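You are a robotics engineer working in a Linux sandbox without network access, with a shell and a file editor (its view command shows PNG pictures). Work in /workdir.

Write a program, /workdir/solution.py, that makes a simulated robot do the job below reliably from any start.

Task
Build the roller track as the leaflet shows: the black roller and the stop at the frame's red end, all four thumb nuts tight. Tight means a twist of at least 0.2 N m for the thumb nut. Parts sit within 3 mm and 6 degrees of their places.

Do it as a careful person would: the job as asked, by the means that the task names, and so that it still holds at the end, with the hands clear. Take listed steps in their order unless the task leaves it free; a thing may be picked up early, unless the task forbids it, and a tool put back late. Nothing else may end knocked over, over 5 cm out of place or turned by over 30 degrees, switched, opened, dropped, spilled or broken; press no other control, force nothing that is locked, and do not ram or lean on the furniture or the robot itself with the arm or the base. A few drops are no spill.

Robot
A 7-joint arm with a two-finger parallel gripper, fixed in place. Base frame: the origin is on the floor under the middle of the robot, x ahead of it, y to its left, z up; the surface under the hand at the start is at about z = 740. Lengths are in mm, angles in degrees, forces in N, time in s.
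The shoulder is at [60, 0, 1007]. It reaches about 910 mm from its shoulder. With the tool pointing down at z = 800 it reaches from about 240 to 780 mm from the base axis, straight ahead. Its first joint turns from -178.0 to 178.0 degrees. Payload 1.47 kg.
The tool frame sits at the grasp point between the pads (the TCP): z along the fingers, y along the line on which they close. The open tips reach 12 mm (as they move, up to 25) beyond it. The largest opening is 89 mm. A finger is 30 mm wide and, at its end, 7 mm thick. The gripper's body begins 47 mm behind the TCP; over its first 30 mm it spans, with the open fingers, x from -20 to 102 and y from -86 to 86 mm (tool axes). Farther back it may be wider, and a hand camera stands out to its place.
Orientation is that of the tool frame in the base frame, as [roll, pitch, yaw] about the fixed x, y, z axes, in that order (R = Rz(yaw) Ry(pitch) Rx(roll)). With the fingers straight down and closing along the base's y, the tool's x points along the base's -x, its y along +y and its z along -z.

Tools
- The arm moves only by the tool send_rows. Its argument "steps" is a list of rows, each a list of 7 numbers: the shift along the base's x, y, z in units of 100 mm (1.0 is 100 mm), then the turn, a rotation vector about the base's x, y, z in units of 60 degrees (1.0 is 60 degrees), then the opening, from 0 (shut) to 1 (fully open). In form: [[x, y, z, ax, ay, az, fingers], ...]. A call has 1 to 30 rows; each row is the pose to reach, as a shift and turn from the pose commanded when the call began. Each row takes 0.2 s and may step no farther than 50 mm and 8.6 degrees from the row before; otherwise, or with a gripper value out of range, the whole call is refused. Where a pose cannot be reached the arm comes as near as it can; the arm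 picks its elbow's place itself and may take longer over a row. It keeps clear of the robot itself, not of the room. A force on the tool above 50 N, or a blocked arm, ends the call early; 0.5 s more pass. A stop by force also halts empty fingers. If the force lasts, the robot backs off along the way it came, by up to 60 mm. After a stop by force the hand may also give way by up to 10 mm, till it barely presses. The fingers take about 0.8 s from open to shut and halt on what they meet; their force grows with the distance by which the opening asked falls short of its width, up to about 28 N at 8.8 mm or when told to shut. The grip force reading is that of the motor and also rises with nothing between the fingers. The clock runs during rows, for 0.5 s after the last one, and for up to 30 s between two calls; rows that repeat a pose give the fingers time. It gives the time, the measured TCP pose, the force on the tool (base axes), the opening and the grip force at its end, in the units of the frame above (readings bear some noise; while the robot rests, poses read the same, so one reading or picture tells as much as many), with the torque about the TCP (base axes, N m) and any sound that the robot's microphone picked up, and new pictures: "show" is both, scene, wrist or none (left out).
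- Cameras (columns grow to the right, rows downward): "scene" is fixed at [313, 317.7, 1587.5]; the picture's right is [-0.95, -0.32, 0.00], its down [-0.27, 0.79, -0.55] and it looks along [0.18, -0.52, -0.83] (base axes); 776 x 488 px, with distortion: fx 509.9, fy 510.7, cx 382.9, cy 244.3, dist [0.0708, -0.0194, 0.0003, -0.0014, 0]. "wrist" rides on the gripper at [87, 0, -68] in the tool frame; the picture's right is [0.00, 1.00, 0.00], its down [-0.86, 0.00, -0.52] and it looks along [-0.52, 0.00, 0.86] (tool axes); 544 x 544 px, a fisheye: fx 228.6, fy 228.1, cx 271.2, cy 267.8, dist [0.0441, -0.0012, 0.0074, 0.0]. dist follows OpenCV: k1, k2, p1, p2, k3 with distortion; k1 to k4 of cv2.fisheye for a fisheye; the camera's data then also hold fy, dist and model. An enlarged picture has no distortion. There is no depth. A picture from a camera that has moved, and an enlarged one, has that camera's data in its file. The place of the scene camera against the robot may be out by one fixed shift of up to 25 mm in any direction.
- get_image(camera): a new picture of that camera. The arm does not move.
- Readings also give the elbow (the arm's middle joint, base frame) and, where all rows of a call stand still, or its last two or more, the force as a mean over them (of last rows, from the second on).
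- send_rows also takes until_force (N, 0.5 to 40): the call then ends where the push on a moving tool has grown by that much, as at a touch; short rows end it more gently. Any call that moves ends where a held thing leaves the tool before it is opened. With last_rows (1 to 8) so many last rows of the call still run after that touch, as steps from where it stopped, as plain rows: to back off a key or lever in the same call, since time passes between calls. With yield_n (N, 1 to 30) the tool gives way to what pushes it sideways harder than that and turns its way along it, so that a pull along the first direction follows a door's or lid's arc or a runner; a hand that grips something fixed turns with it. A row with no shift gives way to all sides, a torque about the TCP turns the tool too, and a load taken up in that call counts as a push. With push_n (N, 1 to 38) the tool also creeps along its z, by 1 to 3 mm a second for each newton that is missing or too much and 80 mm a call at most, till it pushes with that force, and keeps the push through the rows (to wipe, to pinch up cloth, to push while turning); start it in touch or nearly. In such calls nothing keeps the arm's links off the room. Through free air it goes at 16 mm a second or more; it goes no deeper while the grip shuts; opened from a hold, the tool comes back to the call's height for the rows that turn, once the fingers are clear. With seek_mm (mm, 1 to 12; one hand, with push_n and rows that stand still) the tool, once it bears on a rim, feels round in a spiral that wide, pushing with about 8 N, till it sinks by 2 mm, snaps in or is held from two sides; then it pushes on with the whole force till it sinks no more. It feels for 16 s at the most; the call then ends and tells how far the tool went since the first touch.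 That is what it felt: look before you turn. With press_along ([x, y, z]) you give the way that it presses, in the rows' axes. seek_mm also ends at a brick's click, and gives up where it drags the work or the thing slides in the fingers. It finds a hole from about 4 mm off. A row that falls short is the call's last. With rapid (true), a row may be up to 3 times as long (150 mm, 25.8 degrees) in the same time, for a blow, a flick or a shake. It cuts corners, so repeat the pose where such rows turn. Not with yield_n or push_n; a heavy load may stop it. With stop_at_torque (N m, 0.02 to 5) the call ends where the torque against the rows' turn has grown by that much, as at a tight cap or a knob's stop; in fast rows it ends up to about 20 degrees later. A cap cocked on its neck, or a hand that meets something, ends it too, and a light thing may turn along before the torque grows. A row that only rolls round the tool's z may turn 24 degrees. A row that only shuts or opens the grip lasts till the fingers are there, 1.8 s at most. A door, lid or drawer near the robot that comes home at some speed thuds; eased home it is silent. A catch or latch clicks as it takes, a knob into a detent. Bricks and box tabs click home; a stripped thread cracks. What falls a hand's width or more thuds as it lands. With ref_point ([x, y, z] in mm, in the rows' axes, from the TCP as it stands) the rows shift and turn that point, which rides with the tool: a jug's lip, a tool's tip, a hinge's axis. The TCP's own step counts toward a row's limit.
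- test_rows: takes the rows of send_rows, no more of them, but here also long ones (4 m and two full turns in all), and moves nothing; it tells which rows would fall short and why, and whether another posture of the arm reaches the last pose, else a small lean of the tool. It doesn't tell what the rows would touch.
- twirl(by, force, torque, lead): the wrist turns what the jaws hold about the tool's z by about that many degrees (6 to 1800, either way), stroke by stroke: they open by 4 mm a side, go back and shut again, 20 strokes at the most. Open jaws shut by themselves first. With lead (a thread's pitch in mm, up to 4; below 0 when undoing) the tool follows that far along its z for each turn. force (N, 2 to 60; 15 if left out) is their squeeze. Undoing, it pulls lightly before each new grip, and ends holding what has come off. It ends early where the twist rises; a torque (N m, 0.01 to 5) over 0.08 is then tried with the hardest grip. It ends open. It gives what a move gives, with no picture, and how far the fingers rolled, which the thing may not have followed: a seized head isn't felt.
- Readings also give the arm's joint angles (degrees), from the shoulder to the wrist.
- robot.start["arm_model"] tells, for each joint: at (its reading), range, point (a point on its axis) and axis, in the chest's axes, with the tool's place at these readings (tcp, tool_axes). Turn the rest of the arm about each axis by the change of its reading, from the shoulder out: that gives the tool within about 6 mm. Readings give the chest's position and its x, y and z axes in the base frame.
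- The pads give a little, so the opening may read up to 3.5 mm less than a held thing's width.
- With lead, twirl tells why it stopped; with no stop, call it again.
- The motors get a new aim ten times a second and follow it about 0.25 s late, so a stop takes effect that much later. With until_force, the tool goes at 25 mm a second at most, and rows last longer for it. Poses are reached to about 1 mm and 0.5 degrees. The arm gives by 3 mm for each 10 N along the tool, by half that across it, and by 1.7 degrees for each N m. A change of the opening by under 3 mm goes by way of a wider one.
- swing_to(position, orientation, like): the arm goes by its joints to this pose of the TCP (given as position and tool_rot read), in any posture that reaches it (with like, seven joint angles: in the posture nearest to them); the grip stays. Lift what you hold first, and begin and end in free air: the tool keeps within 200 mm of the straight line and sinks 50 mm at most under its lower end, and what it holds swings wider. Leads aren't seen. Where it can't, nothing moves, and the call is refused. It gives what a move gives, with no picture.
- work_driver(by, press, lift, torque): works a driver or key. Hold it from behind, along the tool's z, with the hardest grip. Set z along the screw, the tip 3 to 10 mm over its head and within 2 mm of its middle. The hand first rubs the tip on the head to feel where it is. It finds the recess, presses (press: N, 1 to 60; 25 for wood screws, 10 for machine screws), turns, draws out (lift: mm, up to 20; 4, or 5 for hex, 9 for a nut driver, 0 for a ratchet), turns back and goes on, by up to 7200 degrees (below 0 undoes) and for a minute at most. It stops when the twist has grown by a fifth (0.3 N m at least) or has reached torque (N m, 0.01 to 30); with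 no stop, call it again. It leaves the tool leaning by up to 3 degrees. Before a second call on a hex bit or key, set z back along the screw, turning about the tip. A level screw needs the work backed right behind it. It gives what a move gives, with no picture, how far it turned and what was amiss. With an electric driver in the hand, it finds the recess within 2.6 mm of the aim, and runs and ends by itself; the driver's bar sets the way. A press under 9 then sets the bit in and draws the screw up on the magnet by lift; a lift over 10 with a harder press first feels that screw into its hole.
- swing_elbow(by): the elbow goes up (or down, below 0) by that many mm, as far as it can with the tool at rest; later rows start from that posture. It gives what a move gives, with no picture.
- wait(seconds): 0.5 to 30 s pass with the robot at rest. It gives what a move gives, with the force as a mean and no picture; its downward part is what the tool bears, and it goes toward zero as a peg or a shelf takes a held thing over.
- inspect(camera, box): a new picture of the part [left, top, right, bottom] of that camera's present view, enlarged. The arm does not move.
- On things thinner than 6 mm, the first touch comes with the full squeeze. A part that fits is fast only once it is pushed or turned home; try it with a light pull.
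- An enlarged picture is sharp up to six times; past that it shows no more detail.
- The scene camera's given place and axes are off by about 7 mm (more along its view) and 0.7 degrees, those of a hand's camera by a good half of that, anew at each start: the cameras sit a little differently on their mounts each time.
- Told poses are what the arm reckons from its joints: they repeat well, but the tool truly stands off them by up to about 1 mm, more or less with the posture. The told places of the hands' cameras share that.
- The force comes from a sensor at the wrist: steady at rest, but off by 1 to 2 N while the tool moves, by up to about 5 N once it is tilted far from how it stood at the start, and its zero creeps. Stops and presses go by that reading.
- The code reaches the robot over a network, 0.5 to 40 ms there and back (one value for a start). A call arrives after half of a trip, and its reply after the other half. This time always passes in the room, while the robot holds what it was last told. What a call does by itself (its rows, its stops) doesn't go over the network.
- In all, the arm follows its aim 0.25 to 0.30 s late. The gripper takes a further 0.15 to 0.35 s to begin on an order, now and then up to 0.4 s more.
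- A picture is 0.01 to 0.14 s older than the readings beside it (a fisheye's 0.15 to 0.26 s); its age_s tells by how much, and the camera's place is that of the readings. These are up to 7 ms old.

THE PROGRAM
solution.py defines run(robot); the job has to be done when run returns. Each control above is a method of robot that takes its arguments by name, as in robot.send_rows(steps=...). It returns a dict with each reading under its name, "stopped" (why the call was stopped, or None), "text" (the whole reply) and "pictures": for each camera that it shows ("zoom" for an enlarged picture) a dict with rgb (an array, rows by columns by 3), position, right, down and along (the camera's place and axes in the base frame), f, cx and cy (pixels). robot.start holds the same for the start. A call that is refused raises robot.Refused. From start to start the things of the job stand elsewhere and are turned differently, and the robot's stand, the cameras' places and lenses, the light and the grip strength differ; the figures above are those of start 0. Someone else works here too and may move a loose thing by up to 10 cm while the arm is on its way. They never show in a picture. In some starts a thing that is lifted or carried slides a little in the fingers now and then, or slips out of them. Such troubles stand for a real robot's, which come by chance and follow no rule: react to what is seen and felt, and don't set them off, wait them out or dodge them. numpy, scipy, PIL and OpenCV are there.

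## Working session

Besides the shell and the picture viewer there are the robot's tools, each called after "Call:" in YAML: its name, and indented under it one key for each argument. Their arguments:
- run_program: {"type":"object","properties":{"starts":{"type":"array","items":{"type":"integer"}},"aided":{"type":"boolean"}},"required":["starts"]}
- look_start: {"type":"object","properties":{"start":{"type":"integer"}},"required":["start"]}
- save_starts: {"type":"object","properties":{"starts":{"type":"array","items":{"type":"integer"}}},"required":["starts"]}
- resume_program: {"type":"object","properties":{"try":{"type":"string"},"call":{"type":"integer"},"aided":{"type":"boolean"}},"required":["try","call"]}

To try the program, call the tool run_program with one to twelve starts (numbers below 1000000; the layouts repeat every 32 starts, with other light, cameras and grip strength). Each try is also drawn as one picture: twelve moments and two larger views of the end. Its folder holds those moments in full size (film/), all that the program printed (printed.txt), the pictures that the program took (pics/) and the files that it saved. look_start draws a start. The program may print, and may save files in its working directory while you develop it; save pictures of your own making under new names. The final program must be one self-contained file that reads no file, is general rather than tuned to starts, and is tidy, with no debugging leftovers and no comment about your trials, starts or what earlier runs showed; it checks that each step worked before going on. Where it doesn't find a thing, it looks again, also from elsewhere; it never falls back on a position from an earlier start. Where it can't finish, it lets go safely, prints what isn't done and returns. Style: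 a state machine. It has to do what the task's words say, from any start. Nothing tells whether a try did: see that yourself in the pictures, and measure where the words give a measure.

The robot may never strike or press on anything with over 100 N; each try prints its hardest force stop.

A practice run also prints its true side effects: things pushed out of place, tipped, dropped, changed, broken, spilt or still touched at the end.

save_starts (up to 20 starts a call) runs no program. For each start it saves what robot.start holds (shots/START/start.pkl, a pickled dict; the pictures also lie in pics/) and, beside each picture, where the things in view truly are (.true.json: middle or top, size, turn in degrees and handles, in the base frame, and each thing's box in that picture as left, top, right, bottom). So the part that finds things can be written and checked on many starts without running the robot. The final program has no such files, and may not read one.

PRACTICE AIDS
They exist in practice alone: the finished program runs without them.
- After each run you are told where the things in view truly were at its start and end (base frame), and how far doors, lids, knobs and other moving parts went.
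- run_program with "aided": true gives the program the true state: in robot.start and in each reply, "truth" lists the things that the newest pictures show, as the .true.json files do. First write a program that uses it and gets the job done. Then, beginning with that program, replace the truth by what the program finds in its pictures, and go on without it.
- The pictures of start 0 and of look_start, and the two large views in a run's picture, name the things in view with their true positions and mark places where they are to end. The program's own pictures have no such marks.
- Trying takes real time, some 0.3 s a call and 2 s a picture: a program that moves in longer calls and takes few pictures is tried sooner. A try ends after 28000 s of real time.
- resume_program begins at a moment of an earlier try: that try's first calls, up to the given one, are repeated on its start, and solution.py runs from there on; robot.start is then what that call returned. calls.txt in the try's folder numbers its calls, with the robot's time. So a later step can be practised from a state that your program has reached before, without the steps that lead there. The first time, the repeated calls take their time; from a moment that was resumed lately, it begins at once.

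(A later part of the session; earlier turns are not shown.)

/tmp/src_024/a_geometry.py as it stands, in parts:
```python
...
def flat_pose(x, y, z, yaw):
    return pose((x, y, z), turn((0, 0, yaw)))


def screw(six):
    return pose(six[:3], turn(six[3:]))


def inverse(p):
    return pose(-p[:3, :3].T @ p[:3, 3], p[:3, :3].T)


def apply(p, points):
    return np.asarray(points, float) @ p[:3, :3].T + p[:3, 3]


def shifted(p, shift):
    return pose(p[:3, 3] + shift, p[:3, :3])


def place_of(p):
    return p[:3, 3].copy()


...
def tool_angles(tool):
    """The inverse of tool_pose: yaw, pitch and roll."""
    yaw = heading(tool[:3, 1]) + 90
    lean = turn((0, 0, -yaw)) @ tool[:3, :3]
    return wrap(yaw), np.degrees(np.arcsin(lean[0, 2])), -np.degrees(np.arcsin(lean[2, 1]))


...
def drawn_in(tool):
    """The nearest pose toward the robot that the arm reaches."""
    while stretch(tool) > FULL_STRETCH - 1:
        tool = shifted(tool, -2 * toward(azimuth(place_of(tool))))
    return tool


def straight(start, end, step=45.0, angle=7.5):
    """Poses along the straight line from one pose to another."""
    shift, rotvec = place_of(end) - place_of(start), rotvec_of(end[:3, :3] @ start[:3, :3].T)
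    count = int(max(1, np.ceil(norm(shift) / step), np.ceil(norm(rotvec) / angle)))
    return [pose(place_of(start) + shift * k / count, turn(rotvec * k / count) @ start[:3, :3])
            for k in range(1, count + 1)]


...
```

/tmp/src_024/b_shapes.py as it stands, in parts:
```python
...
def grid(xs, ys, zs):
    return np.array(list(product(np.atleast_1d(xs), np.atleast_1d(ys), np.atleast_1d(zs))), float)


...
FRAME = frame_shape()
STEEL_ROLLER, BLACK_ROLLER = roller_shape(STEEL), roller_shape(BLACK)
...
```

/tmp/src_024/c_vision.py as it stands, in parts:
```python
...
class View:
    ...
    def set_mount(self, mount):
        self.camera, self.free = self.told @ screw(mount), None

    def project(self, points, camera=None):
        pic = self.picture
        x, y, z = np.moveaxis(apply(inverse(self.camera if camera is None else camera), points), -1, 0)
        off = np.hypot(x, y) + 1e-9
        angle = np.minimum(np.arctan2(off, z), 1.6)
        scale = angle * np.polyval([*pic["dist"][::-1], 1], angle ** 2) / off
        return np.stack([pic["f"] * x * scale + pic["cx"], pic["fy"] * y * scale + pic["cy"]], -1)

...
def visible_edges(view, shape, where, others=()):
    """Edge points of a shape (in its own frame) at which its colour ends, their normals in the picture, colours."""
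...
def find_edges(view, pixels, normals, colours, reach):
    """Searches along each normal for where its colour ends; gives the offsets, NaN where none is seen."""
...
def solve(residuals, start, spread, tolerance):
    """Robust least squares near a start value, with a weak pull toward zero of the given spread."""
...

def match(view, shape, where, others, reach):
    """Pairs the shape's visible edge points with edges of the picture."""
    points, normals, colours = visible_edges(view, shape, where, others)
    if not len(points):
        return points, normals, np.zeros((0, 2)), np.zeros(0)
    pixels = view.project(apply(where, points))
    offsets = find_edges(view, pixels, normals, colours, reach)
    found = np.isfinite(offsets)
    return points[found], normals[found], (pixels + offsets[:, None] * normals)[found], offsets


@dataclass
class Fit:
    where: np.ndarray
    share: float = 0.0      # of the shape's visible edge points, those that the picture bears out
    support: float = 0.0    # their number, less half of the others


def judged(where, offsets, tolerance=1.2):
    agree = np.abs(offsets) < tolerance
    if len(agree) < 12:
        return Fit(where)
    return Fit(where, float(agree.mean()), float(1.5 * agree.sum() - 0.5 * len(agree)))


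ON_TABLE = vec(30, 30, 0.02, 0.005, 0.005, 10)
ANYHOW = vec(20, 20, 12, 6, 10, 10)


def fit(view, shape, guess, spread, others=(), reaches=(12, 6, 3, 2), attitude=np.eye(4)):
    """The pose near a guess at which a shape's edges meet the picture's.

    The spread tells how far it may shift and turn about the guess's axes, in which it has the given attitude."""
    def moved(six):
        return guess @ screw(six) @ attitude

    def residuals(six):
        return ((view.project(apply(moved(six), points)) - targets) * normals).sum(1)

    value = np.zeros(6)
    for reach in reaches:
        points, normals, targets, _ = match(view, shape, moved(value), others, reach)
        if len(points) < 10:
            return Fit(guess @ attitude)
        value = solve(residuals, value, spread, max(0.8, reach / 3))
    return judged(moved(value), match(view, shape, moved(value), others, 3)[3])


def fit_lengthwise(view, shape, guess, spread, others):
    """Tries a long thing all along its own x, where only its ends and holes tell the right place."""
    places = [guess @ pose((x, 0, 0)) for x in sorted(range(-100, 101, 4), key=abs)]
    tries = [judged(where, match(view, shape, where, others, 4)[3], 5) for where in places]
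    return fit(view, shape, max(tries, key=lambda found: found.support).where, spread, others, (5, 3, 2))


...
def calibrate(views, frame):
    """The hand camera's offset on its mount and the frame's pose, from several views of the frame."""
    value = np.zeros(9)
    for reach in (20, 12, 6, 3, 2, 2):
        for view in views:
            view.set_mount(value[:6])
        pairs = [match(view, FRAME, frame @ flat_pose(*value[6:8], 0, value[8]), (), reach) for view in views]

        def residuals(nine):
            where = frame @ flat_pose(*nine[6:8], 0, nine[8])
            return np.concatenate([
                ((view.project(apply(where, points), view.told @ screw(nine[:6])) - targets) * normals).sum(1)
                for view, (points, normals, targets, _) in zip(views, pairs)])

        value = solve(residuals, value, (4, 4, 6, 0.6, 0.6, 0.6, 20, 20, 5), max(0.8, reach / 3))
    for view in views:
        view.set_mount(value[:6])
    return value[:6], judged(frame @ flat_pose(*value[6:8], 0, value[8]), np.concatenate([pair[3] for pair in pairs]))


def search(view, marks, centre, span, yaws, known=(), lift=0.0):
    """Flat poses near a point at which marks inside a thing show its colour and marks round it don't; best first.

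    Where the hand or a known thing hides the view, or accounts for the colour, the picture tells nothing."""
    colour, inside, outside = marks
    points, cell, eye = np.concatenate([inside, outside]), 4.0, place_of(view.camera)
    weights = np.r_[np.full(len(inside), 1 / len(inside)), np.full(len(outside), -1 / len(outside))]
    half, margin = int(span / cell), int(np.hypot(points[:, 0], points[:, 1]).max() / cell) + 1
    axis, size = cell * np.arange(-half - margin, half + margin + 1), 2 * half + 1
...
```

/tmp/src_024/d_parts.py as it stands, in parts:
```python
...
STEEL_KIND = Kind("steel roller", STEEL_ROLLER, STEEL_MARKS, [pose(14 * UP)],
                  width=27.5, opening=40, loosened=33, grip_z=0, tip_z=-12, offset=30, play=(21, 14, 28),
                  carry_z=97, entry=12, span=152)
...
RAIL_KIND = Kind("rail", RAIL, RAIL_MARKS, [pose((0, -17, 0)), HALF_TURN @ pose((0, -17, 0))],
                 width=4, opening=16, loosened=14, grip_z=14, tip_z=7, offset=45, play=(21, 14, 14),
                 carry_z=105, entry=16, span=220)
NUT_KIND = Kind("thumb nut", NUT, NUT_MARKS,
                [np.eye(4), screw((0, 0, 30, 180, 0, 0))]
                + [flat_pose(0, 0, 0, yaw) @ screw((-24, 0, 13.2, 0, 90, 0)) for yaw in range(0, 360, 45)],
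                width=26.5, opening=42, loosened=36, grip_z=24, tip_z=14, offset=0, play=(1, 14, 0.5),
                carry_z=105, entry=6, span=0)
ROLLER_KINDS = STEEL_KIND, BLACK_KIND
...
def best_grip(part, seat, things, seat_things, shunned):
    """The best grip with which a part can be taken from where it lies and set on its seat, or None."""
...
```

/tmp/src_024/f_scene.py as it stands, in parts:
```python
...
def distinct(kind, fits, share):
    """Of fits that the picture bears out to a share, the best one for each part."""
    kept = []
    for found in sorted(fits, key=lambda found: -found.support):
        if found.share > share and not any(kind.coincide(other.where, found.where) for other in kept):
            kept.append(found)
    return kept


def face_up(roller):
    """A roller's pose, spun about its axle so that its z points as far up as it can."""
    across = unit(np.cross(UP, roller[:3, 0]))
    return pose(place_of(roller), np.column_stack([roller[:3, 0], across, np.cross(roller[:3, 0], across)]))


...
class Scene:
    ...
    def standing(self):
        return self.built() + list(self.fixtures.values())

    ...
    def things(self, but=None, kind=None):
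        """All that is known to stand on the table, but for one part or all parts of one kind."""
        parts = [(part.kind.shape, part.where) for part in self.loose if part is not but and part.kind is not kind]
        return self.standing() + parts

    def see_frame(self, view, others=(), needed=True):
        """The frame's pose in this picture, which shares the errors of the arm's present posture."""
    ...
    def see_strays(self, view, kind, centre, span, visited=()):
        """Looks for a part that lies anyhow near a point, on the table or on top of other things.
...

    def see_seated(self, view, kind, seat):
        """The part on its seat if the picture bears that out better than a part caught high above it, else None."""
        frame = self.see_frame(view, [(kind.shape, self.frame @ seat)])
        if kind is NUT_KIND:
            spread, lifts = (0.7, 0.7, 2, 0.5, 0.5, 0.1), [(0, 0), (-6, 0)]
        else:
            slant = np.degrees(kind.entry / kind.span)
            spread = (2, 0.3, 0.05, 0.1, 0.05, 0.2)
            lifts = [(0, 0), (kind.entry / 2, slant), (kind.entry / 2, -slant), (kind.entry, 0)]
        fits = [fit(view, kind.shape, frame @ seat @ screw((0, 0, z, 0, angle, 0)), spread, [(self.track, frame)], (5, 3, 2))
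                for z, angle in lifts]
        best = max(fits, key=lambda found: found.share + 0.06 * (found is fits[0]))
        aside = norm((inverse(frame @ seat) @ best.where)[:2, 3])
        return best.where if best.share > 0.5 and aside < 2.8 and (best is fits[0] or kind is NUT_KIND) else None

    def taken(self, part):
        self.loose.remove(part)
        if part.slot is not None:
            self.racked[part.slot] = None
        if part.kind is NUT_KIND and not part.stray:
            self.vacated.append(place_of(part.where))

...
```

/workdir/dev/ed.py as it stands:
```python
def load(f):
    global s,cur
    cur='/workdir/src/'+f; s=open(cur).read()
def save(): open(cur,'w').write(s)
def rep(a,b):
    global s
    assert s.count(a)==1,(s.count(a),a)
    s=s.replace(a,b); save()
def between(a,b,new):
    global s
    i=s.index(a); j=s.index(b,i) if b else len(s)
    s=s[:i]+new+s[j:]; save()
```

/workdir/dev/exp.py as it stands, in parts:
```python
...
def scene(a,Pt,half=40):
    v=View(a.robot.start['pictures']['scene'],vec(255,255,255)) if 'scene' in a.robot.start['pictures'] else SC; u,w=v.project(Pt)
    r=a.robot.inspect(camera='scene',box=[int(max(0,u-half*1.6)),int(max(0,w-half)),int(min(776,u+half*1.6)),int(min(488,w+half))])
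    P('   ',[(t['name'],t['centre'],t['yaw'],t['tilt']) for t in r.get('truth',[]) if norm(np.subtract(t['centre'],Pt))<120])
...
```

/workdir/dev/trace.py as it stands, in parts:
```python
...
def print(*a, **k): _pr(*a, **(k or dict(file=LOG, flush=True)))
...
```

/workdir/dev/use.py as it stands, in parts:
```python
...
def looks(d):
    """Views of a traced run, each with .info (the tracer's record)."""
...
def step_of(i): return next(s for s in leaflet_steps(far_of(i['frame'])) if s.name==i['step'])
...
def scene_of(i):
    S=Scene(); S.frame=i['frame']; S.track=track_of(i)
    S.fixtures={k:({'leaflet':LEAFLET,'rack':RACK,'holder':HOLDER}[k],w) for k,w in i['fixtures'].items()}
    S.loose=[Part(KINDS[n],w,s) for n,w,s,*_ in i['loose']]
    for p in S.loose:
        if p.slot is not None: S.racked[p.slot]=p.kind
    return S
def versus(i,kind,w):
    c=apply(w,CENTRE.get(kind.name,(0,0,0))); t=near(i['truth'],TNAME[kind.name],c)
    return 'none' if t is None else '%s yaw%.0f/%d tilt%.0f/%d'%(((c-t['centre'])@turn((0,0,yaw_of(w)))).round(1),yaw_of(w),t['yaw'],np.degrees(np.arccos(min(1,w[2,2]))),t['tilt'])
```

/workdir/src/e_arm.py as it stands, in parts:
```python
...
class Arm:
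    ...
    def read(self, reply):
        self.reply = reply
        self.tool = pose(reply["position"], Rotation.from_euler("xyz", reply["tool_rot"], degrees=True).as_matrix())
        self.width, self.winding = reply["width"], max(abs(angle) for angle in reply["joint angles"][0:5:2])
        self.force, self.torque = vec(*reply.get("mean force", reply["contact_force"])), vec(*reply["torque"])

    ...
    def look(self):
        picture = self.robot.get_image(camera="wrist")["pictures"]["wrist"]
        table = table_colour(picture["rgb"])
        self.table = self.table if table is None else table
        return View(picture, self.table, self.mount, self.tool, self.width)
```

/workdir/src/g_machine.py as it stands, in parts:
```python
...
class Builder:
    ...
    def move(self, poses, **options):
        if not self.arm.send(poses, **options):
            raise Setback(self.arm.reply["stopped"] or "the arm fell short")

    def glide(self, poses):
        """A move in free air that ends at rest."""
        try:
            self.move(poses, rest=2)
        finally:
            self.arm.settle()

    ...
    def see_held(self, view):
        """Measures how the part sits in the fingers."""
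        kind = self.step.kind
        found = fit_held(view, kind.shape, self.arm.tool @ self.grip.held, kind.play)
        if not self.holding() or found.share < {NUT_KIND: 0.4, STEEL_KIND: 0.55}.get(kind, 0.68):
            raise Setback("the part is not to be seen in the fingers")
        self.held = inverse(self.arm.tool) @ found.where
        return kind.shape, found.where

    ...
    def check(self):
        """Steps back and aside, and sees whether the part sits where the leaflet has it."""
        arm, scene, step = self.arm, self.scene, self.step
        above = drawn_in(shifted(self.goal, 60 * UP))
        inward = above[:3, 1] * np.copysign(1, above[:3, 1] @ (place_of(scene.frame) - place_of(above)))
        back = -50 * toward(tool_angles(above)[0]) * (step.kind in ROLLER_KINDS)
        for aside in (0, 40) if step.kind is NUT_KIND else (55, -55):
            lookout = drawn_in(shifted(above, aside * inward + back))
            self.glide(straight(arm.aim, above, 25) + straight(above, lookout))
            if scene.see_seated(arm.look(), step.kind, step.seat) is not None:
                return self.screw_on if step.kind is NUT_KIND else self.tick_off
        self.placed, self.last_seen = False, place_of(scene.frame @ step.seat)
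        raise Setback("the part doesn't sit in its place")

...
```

View /workdir/v/a.png

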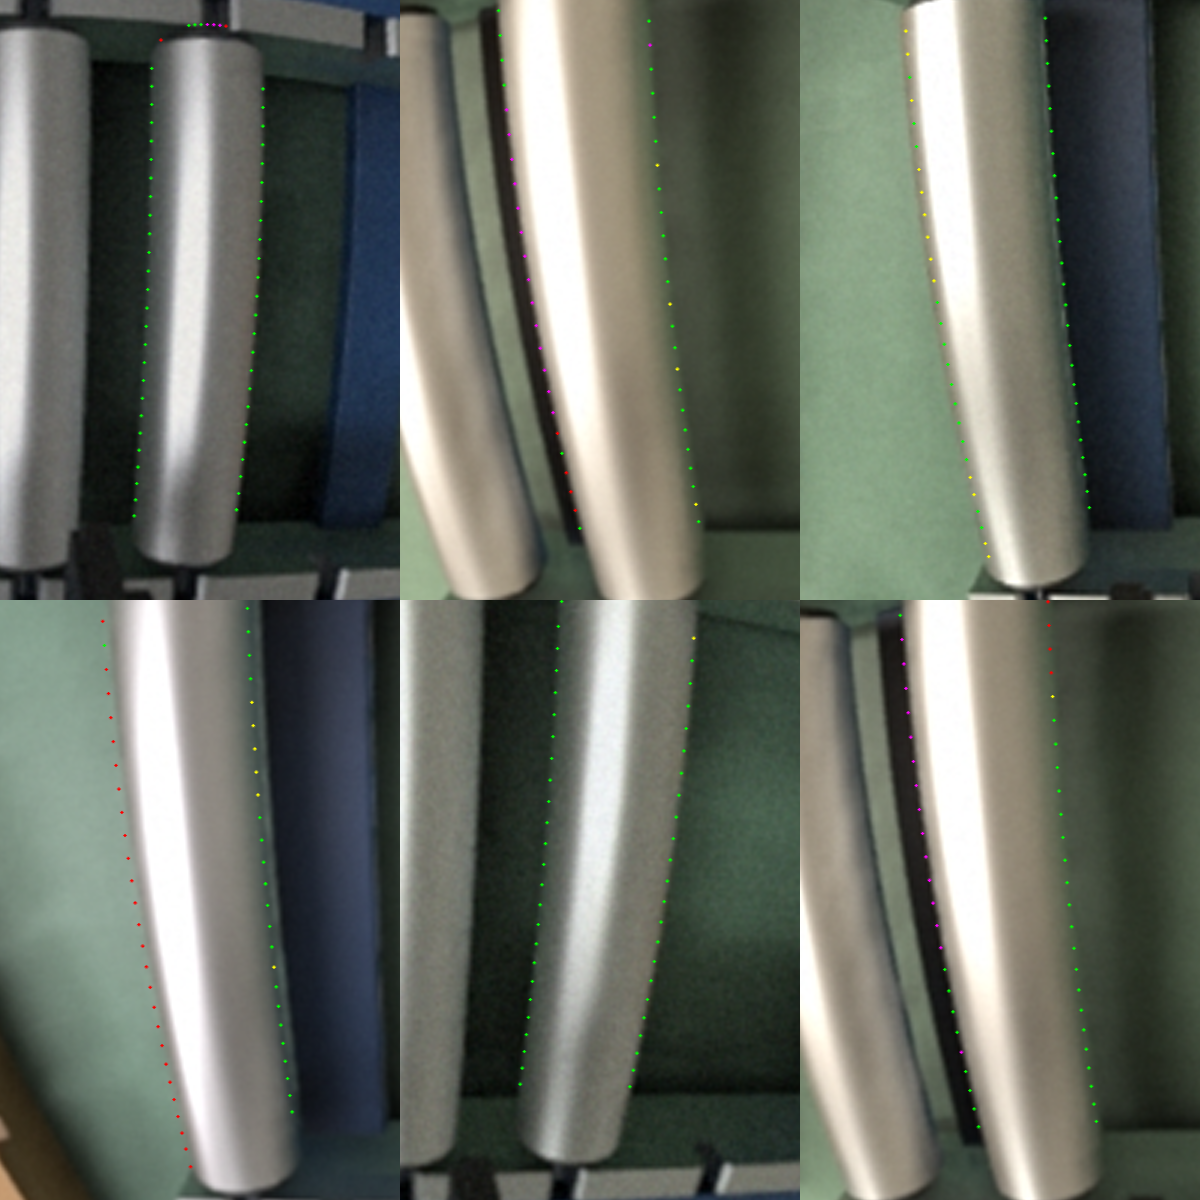

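```bash
cd /workdir; cat > /tmp/e.py <<'EOF'
exec(open('/workdir/dev/ed.py').read())
load('c_vision.py')
between('def fit(view, shape','def fit_lengthwise','''def fit(views, shape, guess, spread, others=(), reaches=(12, 6, 3, 2), attitude=np.eye(4)):
    """The pose near a guess at which a shape's edges meet those of one or several pictures.

    The spread tells how far it may shift and turn about the guess's axes, in which it has the given attitude."""
    def moved(six):
        return guess @ screw(six) @ attitude

    def residuals(six):
        return np.concatenate([misfit(view, moved(six), pairs) for view, pairs in zip(views, matches)])

    views, value = np.atleast_1d(views), np.zeros(6)
    for reach in reaches:
        matches = [match(view, shape, moved(value), others, reach) for view in views]
        if sum(len(pairs.points) for pairs in matches) < 10:
            return Fit(guess @ attitude)
        value = solve(residuals, value, spread, max(0.8, reach / 3))
    return judged(moved(value), [match(view, shape, moved(value), others, 3) for view in views])


''')
between('def match(view','ON_TABLE =','''@dataclass
class Pairs:
    points: np.ndarray      # on a shape's edges
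    normals: np.ndarray     # of these edges in the picture
    targets: np.ndarray     # the pixels at which the picture shows them
    offsets: np.ndarray     # how far off these are, also for the points that have none (NaN)


def match(view, shape, where, others, reach):
    """Pairs the shape's visible edge points with edges of the picture."""
    points, normals, colours = visible_edges(view, shape, where, others)
    if not len(points):
        return Pairs(points, normals, np.zeros((0, 2)), np.zeros(0))
    pixels = view.project(apply(where, points))
    offsets = find_edges(view, pixels, normals, colours, reach)
    found = np.isfinite(offsets)
    return Pairs(points[found], normals[found], (pixels + offsets[:, None] * normals)[found], offsets)


def misfit(view, where, pairs, camera=None):
    return ((view.project(apply(where, pairs.points), camera) - pairs.targets) * pairs.normals).sum(1)


@dataclass
class Fit:
    where: np.ndarray
    share: float = 0.0      # of the shape's visible edge points, those that the picture bears out
    support: float = 0.0    # their number, less half of the others


def judged(where, matches, tolerance=1.2):
    agree = np.abs(np.concatenate([pairs.offsets for pairs in matches])) < tolerance
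    if len(agree) < 12:
        return Fit(where)
    return Fit(where, float(agree.mean()), float(1.5 * agree.sum() - 0.5 * len(agree)))


''')
rep("judged(where, match(view, shape, where, others, 4)[3], 5)","judged(where, [match(view, shape, where, others, 4)], 5)")
between('''    value = np.zeros(9)
''','def search(','''    def moved(nine):
        return frame @ flat_pose(*nine[6:8], 0, nine[8])

    def residuals(nine):
        return np.concatenate([misfit(view, moved(nine), pairs, view.told @ screw(nine[:6]))
                               for view, pairs in zip(views, matches)])

    value = np.zeros(9)
    for reach in (20, 12, 6, 3, 2, 2):
        for view in views:
            view.set_mount(value[:6])
        matches = [match(view, FRAME, moved(value), (), reach) for view in views]
        value = solve(residuals, value, (4, 4, 6, 0.6, 0.6, 0.6, 20, 20, 5), max(0.8, reach / 3))
    return value[:6], judged(moved(value), matches)


''')
load('f_scene.py')
rep("sorted(fits, key=lambda found: -found.support)","sorted(fits, key=lambda found: -found.support * found.share ** 2)")
EOF
python3 /tmp/e.py
cat > /tmp/v8.py <<'EOF'
exec(open('/workdir/dev/use.py').read())
def ends(views,st,S,fake=np.eye(4)):
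    I=np.eye(4); seat=st.seat@fake
    fits=[fit(views,STEEL_ROLLER,seat@screw((0,0,z,0,a,0)),(2,2,10,0.05,5,1),[(S.track,I)],(5,3,2)) for z,a in ((0,0),(6,4.5),(6,-4.5),(12,0))]
    f=max(fits,key=lambda f:f.share)
    return apply(inverse(seat)@f.where,[[76,0,0],[-76,0,0]])[:,2].round(1),round(f.share,2)
for d,k in [('024_start27', '25'), ('024_start28', '13'), ('024_start28', '17'), ('024_start31', '12'), ('024_start31', '28'), ('024_start31', '34'), ('024_start34', '10'), ('024_start38', '10'), ('024_start47', '22'), ('024_start52', '13'),('021_start27',39)]:
    V=looks(d)[int(k)-1:int(k)+1]; i=V[0].info; S=scene_of(i); st=step_of(i)
    for v in V:
        F=S.see_frame(v,[(st.kind.shape,S.frame@st.seat)]); v.camera=inverse(F)@v.camera
    print(d,k,*ends(V,st,S),'|',*ends(V,st,S,screw((0,0,-6,0,4.5,0))),*ends(V,st,S,screw((0,0,-6,0,-4.5,0))))
EOF
python3 /tmp/v8.py
```

```text
024_start27 25 [1.4 2.5] 0.91 | [11.1  3. ] 0.94 [ 1.9 13.7] 0.91
024_start28 13 [4.7 4.9] 0.74 | [16.5  5. ] 0.75 [ 6.2 13. ] 0.69
024_start28 17 [1.3 1.3] 0.66 | [11.8  2.9] 0.66 [ 0.3 13.3] 0.68
024_start31 12 [-1.8 -2. ] 0.71 | [10.2 -1.9] 0.72 [-1.9  9.9] 0.71
024_start31 28 [1.5 2.4] 0.8 | [12.7  1.1] 0.8 [ 0.6 13.1] 0.79
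024_start31 34 [1.9 2.4] 0.93 | [10.8  3.6] 0.99 [ 1.8 14.3] 0.93
024_start34 10 [-1.8 -1.7] 0.72 | [ 9.  -1.1] 0.82 [-1.9  8.9] 0.73
024_start38 10 [-1. -1.] 0.71 | [11.1 -0.7] 0.71 [-1.4  9.2] 0.73
024_start47 22 [2.3 1.8] 0.86 | [13.3  0.9] 0.84 [ 2.2 13.6] 0.86
024_start52 13 [6.3 0.1] 0.65 | [11.4  2.9] 0.67 [ 5.6 10.4] 0.66
021_start27 39 [21.8  2. ] 0.74 | [33.4  2.4] 0.73 [22.6 11.4] 0.72
```

```bash
cd /workdir; cat > /tmp/e.py <<'EOF'
exec(open('/workdir/dev/ed.py').read())
load('c_vision.py')
rep('''    def project(self, points, camera=None):''','''    def refer_to(self, where):
        """Takes a thing's own axes for those of the room from now on."""
        self.camera, self.tool = inverse(where) @ self.camera, inverse(where) @ self.tool

    def project(self, points, camera=None):''')
load('f_scene.py')
between('    def see_seated(','    def taken(','''    def see_seated(self, views, kind, seat):
        """Whether pictures from two sides show a part down on its seat at both ends."""
        for view in views:
            view.refer_to(self.see_frame(view, [(kind.shape, self.frame @ seat)]))
        spread, slant = (2, 2, 10, 0.05, 5 if kind.span > 100 else 0.5, 1), np.degrees(kind.entry / kind.span)
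        starts = [seat @ screw((0, 0, abs(way) * kind.entry / 2, 0, way * slant, 0)) for way in (0, 1, -1)]
        fits = [fit(views, kind.shape, start, spread, [(self.track, np.eye(4))], (5, 3, 2)) for start in starts]
        best, ends = max(fits, key=lambda found: found.share), grid((-kind.span / 2, kind.span / 2), 0, 0)
        off = apply(inverse(seat) @ best.where, ends) - ends
        return best.share > 0.45 and np.abs(off[:, :2]).max() < 7 and off[:, 2].max() < (8 if kind is STEEL_KIND else 4.5)

''')
load('d_parts.py')
rep("carry_z=105, entry=6, span=0)","carry_z=105, entry=6, span=26)")
load('g_machine.py')
between('''        for aside in (0, 40) if step.kind is NUT_KIND''','''        self.placed, self.last_seen = False''','''        views = []
        for aside in (0, 60) if step.kind in (NUT_KIND, RAIL_KIND) else (65, -65):
            self.glide(straight(arm.aim, above, 25) * (not views)
                       + straight(arm.aim if views else above, drawn_in(shifted(above, aside * inward + back))))
            views.append(arm.look())
        if scene.see_seated(views, step.kind, step.seat):
            return self.screw_on if step.kind is NUT_KIND else self.tick_off
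''')
rep("{NUT_KIND: 0.4, STEEL_KIND: 0.55}.get(kind, 0.68)","{NUT_KIND: 0.45, STEEL_KIND: 0.55}.get(kind, 0.72)")
EOF
python3 /tmp/e.py; sed -n '/def check/,/def tick_off/p' src/g_machine.py
```

```text
    def check(self):
        """Steps back and aside, and sees whether the part sits where the leaflet has it."""
        arm, scene, step = self.arm, self.scene, self.step
        above = drawn_in(shifted(self.goal, 60 * UP))
        inward = above[:3, 1] * np.copysign(1, above[:3, 1] @ (place_of(scene.frame) - place_of(above)))
        back = -50 * toward(tool_angles(above)[0]) * (step.kind in ROLLER_KINDS)
        views = []
        for aside in (0, 60) if step.kind in (NUT_KIND, RAIL_KIND) else (65, -65):
            self.glide(straight(arm.aim, above, 25) * (not views)
                       + straight(arm.aim if views else above, drawn_in(shifted(above, aside * inward + back))))
            views.append(arm.look())
        if scene.see_seated(views, step.kind, step.seat):
            return self.screw_on if step.kind is NUT_KIND else self.tick_off
        self.placed, self.last_seen = False, place_of(scene.frame @ step.seat)
        raise Setback("the part doesn't sit in its place")

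    def tick_off(self):
```

```bash
cd /workdir; cat > /tmp/e.py <<'EOF'
exec(open('/workdir/dev/ed.py').read())
load('g_machine.py')
between('''        views = []
        for aside in (0, 60)''','''            views.append(arm.look())
        if scene.see_seated''','''        self.move(straight(arm.aim, above, 25))
        views = []
        for aside in (0, 60) if step.kind in (NUT_KIND, RAIL_KIND) else (65, -65):
            self.glide(straight(arm.aim, drawn_in(shifted(above, aside * inward + back))))
''')
EOF
python3 /tmp/e.py
cat > /tmp/v8.py <<'EOF'
exec(open('/workdir/dev/use.py').read())
V=looks('021_start27'); ims=[]
for k in (40,41,42,43,(40,41),(42,43)):
    ks=np.atleast_1d(k); v=V[ks[-1]]; i=v.info; S=scene_of(i); S.loose=[p for p in S.loose if p.slot is not None]
    seat=S.frame@step_of(i).seat
    t=time.time(); S.see_strays(v,STEEL_KIND,place_of(seat),130)
    p=[p for p in S.loose if p.stray][0]
    if len(ks)>1: f=fit([V[j] for j in ks],STEEL_ROLLER,p.where,ANYHOW,S.things(p),(8,5,3,2)); p.where=face_up(f.where); print(f.share)
    g=best_grip(p,seat,S.things(p),S.standing(),[])
    print(k,versus(i,STEEL_KIND,p.where),g and (np.round(tool_angles(g.pick)),place_of(g.held)),round(time.time()-t,1))
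EOF
python3 /tmp/v8.py; grep -n "" runs/021_start27/log.txt | sed -n '305,345p' | sed 's/ F \[.*\] w/ w/; s/ q \[.*\] S/ S/' | cut -c1-170
```

```text
40 [ -5.6  -0.3 -13. ] yaw42/-56 tilt12/45 (array([42., -2., -0.]), array([29.54,  0.  , 20.55])) 9.0
41 [0.4 0.6 2.7] yaw43/-56 tilt7/45 (array([43., -7., -0.]), array([-0.  ,  0.  , 12.88])) 5.6
42 [  3.4  -0.4 -39. ] yaw42/-56 tilt0/45 (array([ 42.,   0., -12.]), array([-0.  ,  0.  , 20.88])) 22.0
43 [-0.8 -0.  -0.3] yaw41/-56 tilt9/45 (array([41., -9., -0.]), array([-0.  ,  0.  , 12.88])) 5.5
0.8384615384615385
(40, 41) [-0.5 -0.5 -0.9] yaw42/-56 tilt7/45 (array([42., -7., -0.]), array([-0.  ,  0.  , 12.88])) 5.8
0.8368794326241135
(42, 43) [-0.8 -0.4 -0.8] yaw42/-56 tilt9/45 (array([42., -9., -0.]), array([-0.  ,  0.  , 12.88])) 6.0
305:!! SETBACK the part doesn't sit in its place
306:Setback at steel roller in slot 6: the part doesn't sit in its place.
307:== recover | steel roller in slot 6 
308:  #149 t263.0 n1  [506.2 360.9 879.1] [42.  12.2  0.1] e [-0.1 -0.3  0.1] w 32.9 0.1 S458  
309:  #150 t264.5 n3  [506.6 361.7 929. ] [42.1 12.2  0.1] e [ 0.3  0.5 -0. ] w 32.9 0.1 S472  
310:== hunt | steel roller in slot 6 
311:  #151 t266.3 n4  [523.8 309.6 890. ] [33.5 21.6 -0. ] e [-0.4 -0.6  0. ] w 32.9 0.0 S405  
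312:  #152 LOOK 40
313:      fit track q0.77 s360 (610.0 289.2 739.9 | 0.01 -0.03 132.06) moved (0.1 -0.2 -0.1 | 0.01 -0.03 0.05) 0.1s
314:      parts 0.3s
315:      strays 6.7s S(566.5 336.6 754.0 | 0.00 0.00 42.45)
316:== approach | steel roller in slot 6 
317:  #153 t298.8 n7  [551.5 353.6 831.8] [ 42.3   0.1 -15.8] e [0.1 0.5 0.1] w 39.7 0.0 S529  
318:  #154 LOOK 41
319:      parts 0.1s
320:      strays 4.5s S(569.2 318.1 756.0 | 0.00 5.17 43.98)
321:!! SETBACK no part is in sight that the hand can take
322:Setback at steel roller in slot 6: no part is in sight that the hand can take.
323:== recover | steel roller in slot 6 
324:  #155 t330.5 n1  [551.6 353.7 832. ] [ 42.3   0.1 -15.8] e [0.1 0.4 0.2] w 32.9 0.1 S529  
325:  #156 t332.0 n3  [551.6 353.6 881.5] [ 42.4  -0.1 -16. ] e [ 0.1  0.3 -0.3] w 32.9 0.1 S538  
326:== hunt | steel roller in slot 6 
327:  #157 t334.2 n6  [524.5 308.2 889.9] [33.9 21.6 -0.3] e [-0.3 -0.7 -0.1] w 32.9 0.0 S405  
328:  #158 LOOK 42
329:      fit track q0.77 s357 (609.9 289.2 739.8 | 0.01 -0.04 132.04) moved (0.1 0.1 -0.2 | 0.01 -0.04 -0.02) 0.1s
330:      parts 0.2s
331:      strays 6.3s S(566.6 336.9 754.0 | 0.00 0.00 42.39)
332:== approach | steel roller in slot 6 
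333:  #159 t366.9 n7  [551.4 353.2 832. ] [ 42.1   0.  -16. ] e [-0.2 -0.2  0.3] w 39.7 0.0 S529  
334:  #160 LOOK 43
335:      parts 0.1s
336:      strays 5.7s S(563.8 335.7 792.5 | 0.00 9.35 41.95)
337:  #161 t375.1 n6  [572.6 343.7 864.2] [41.9 -9.1 -0.1] e [ 0.   0.  -0.2] w 39.7 0.1 S592  
338:  #162 LOOK 44
339:      parts 0.2s slot1
340:  #163 t379.0 n13  [438.5 587.6 836.3] [122.5  -0.2  -0. ] e [-0.2 -0.   0.4] w 39.7 0.0 S628  
341:  #164 LOOK 45
342:      parts 0.3s
343:      strays 0.1s
344:!! SETBACK no part is in sight that the hand can take
345:Setback at steel roller in slot 6: no part is in sight that the hand can take.
```

```bash
cd /workdir && ls && wc -l src/*.py && cat dev/build.sh && ls runs 2>/dev/null | tail -5; ls
```

```text
dev
pics
runs
shots
solution.py
src
start0
v
  167 src/a_geometry.py
  211 src/b_shapes.py
  312 src/c_vision.py
  287 src/d_parts.py
   88 src/e_arm.py
  226 src/f_scene.py
  426 src/g_machine.py
 1717 total
#!/bin/bash
# build.sh [extra files]: solution.py from src, with practice-only files appended
cd /workdir; cat src/*.py "$@" > solution.py; python3 -c "import ast;ast.parse(open('/workdir/solution.py').read())" && wc -l solution.py
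024_start38
024_start39
024_start47
024_start48
024_start52
dev
pics
runs
shots
solution.py
src
start0
v
```

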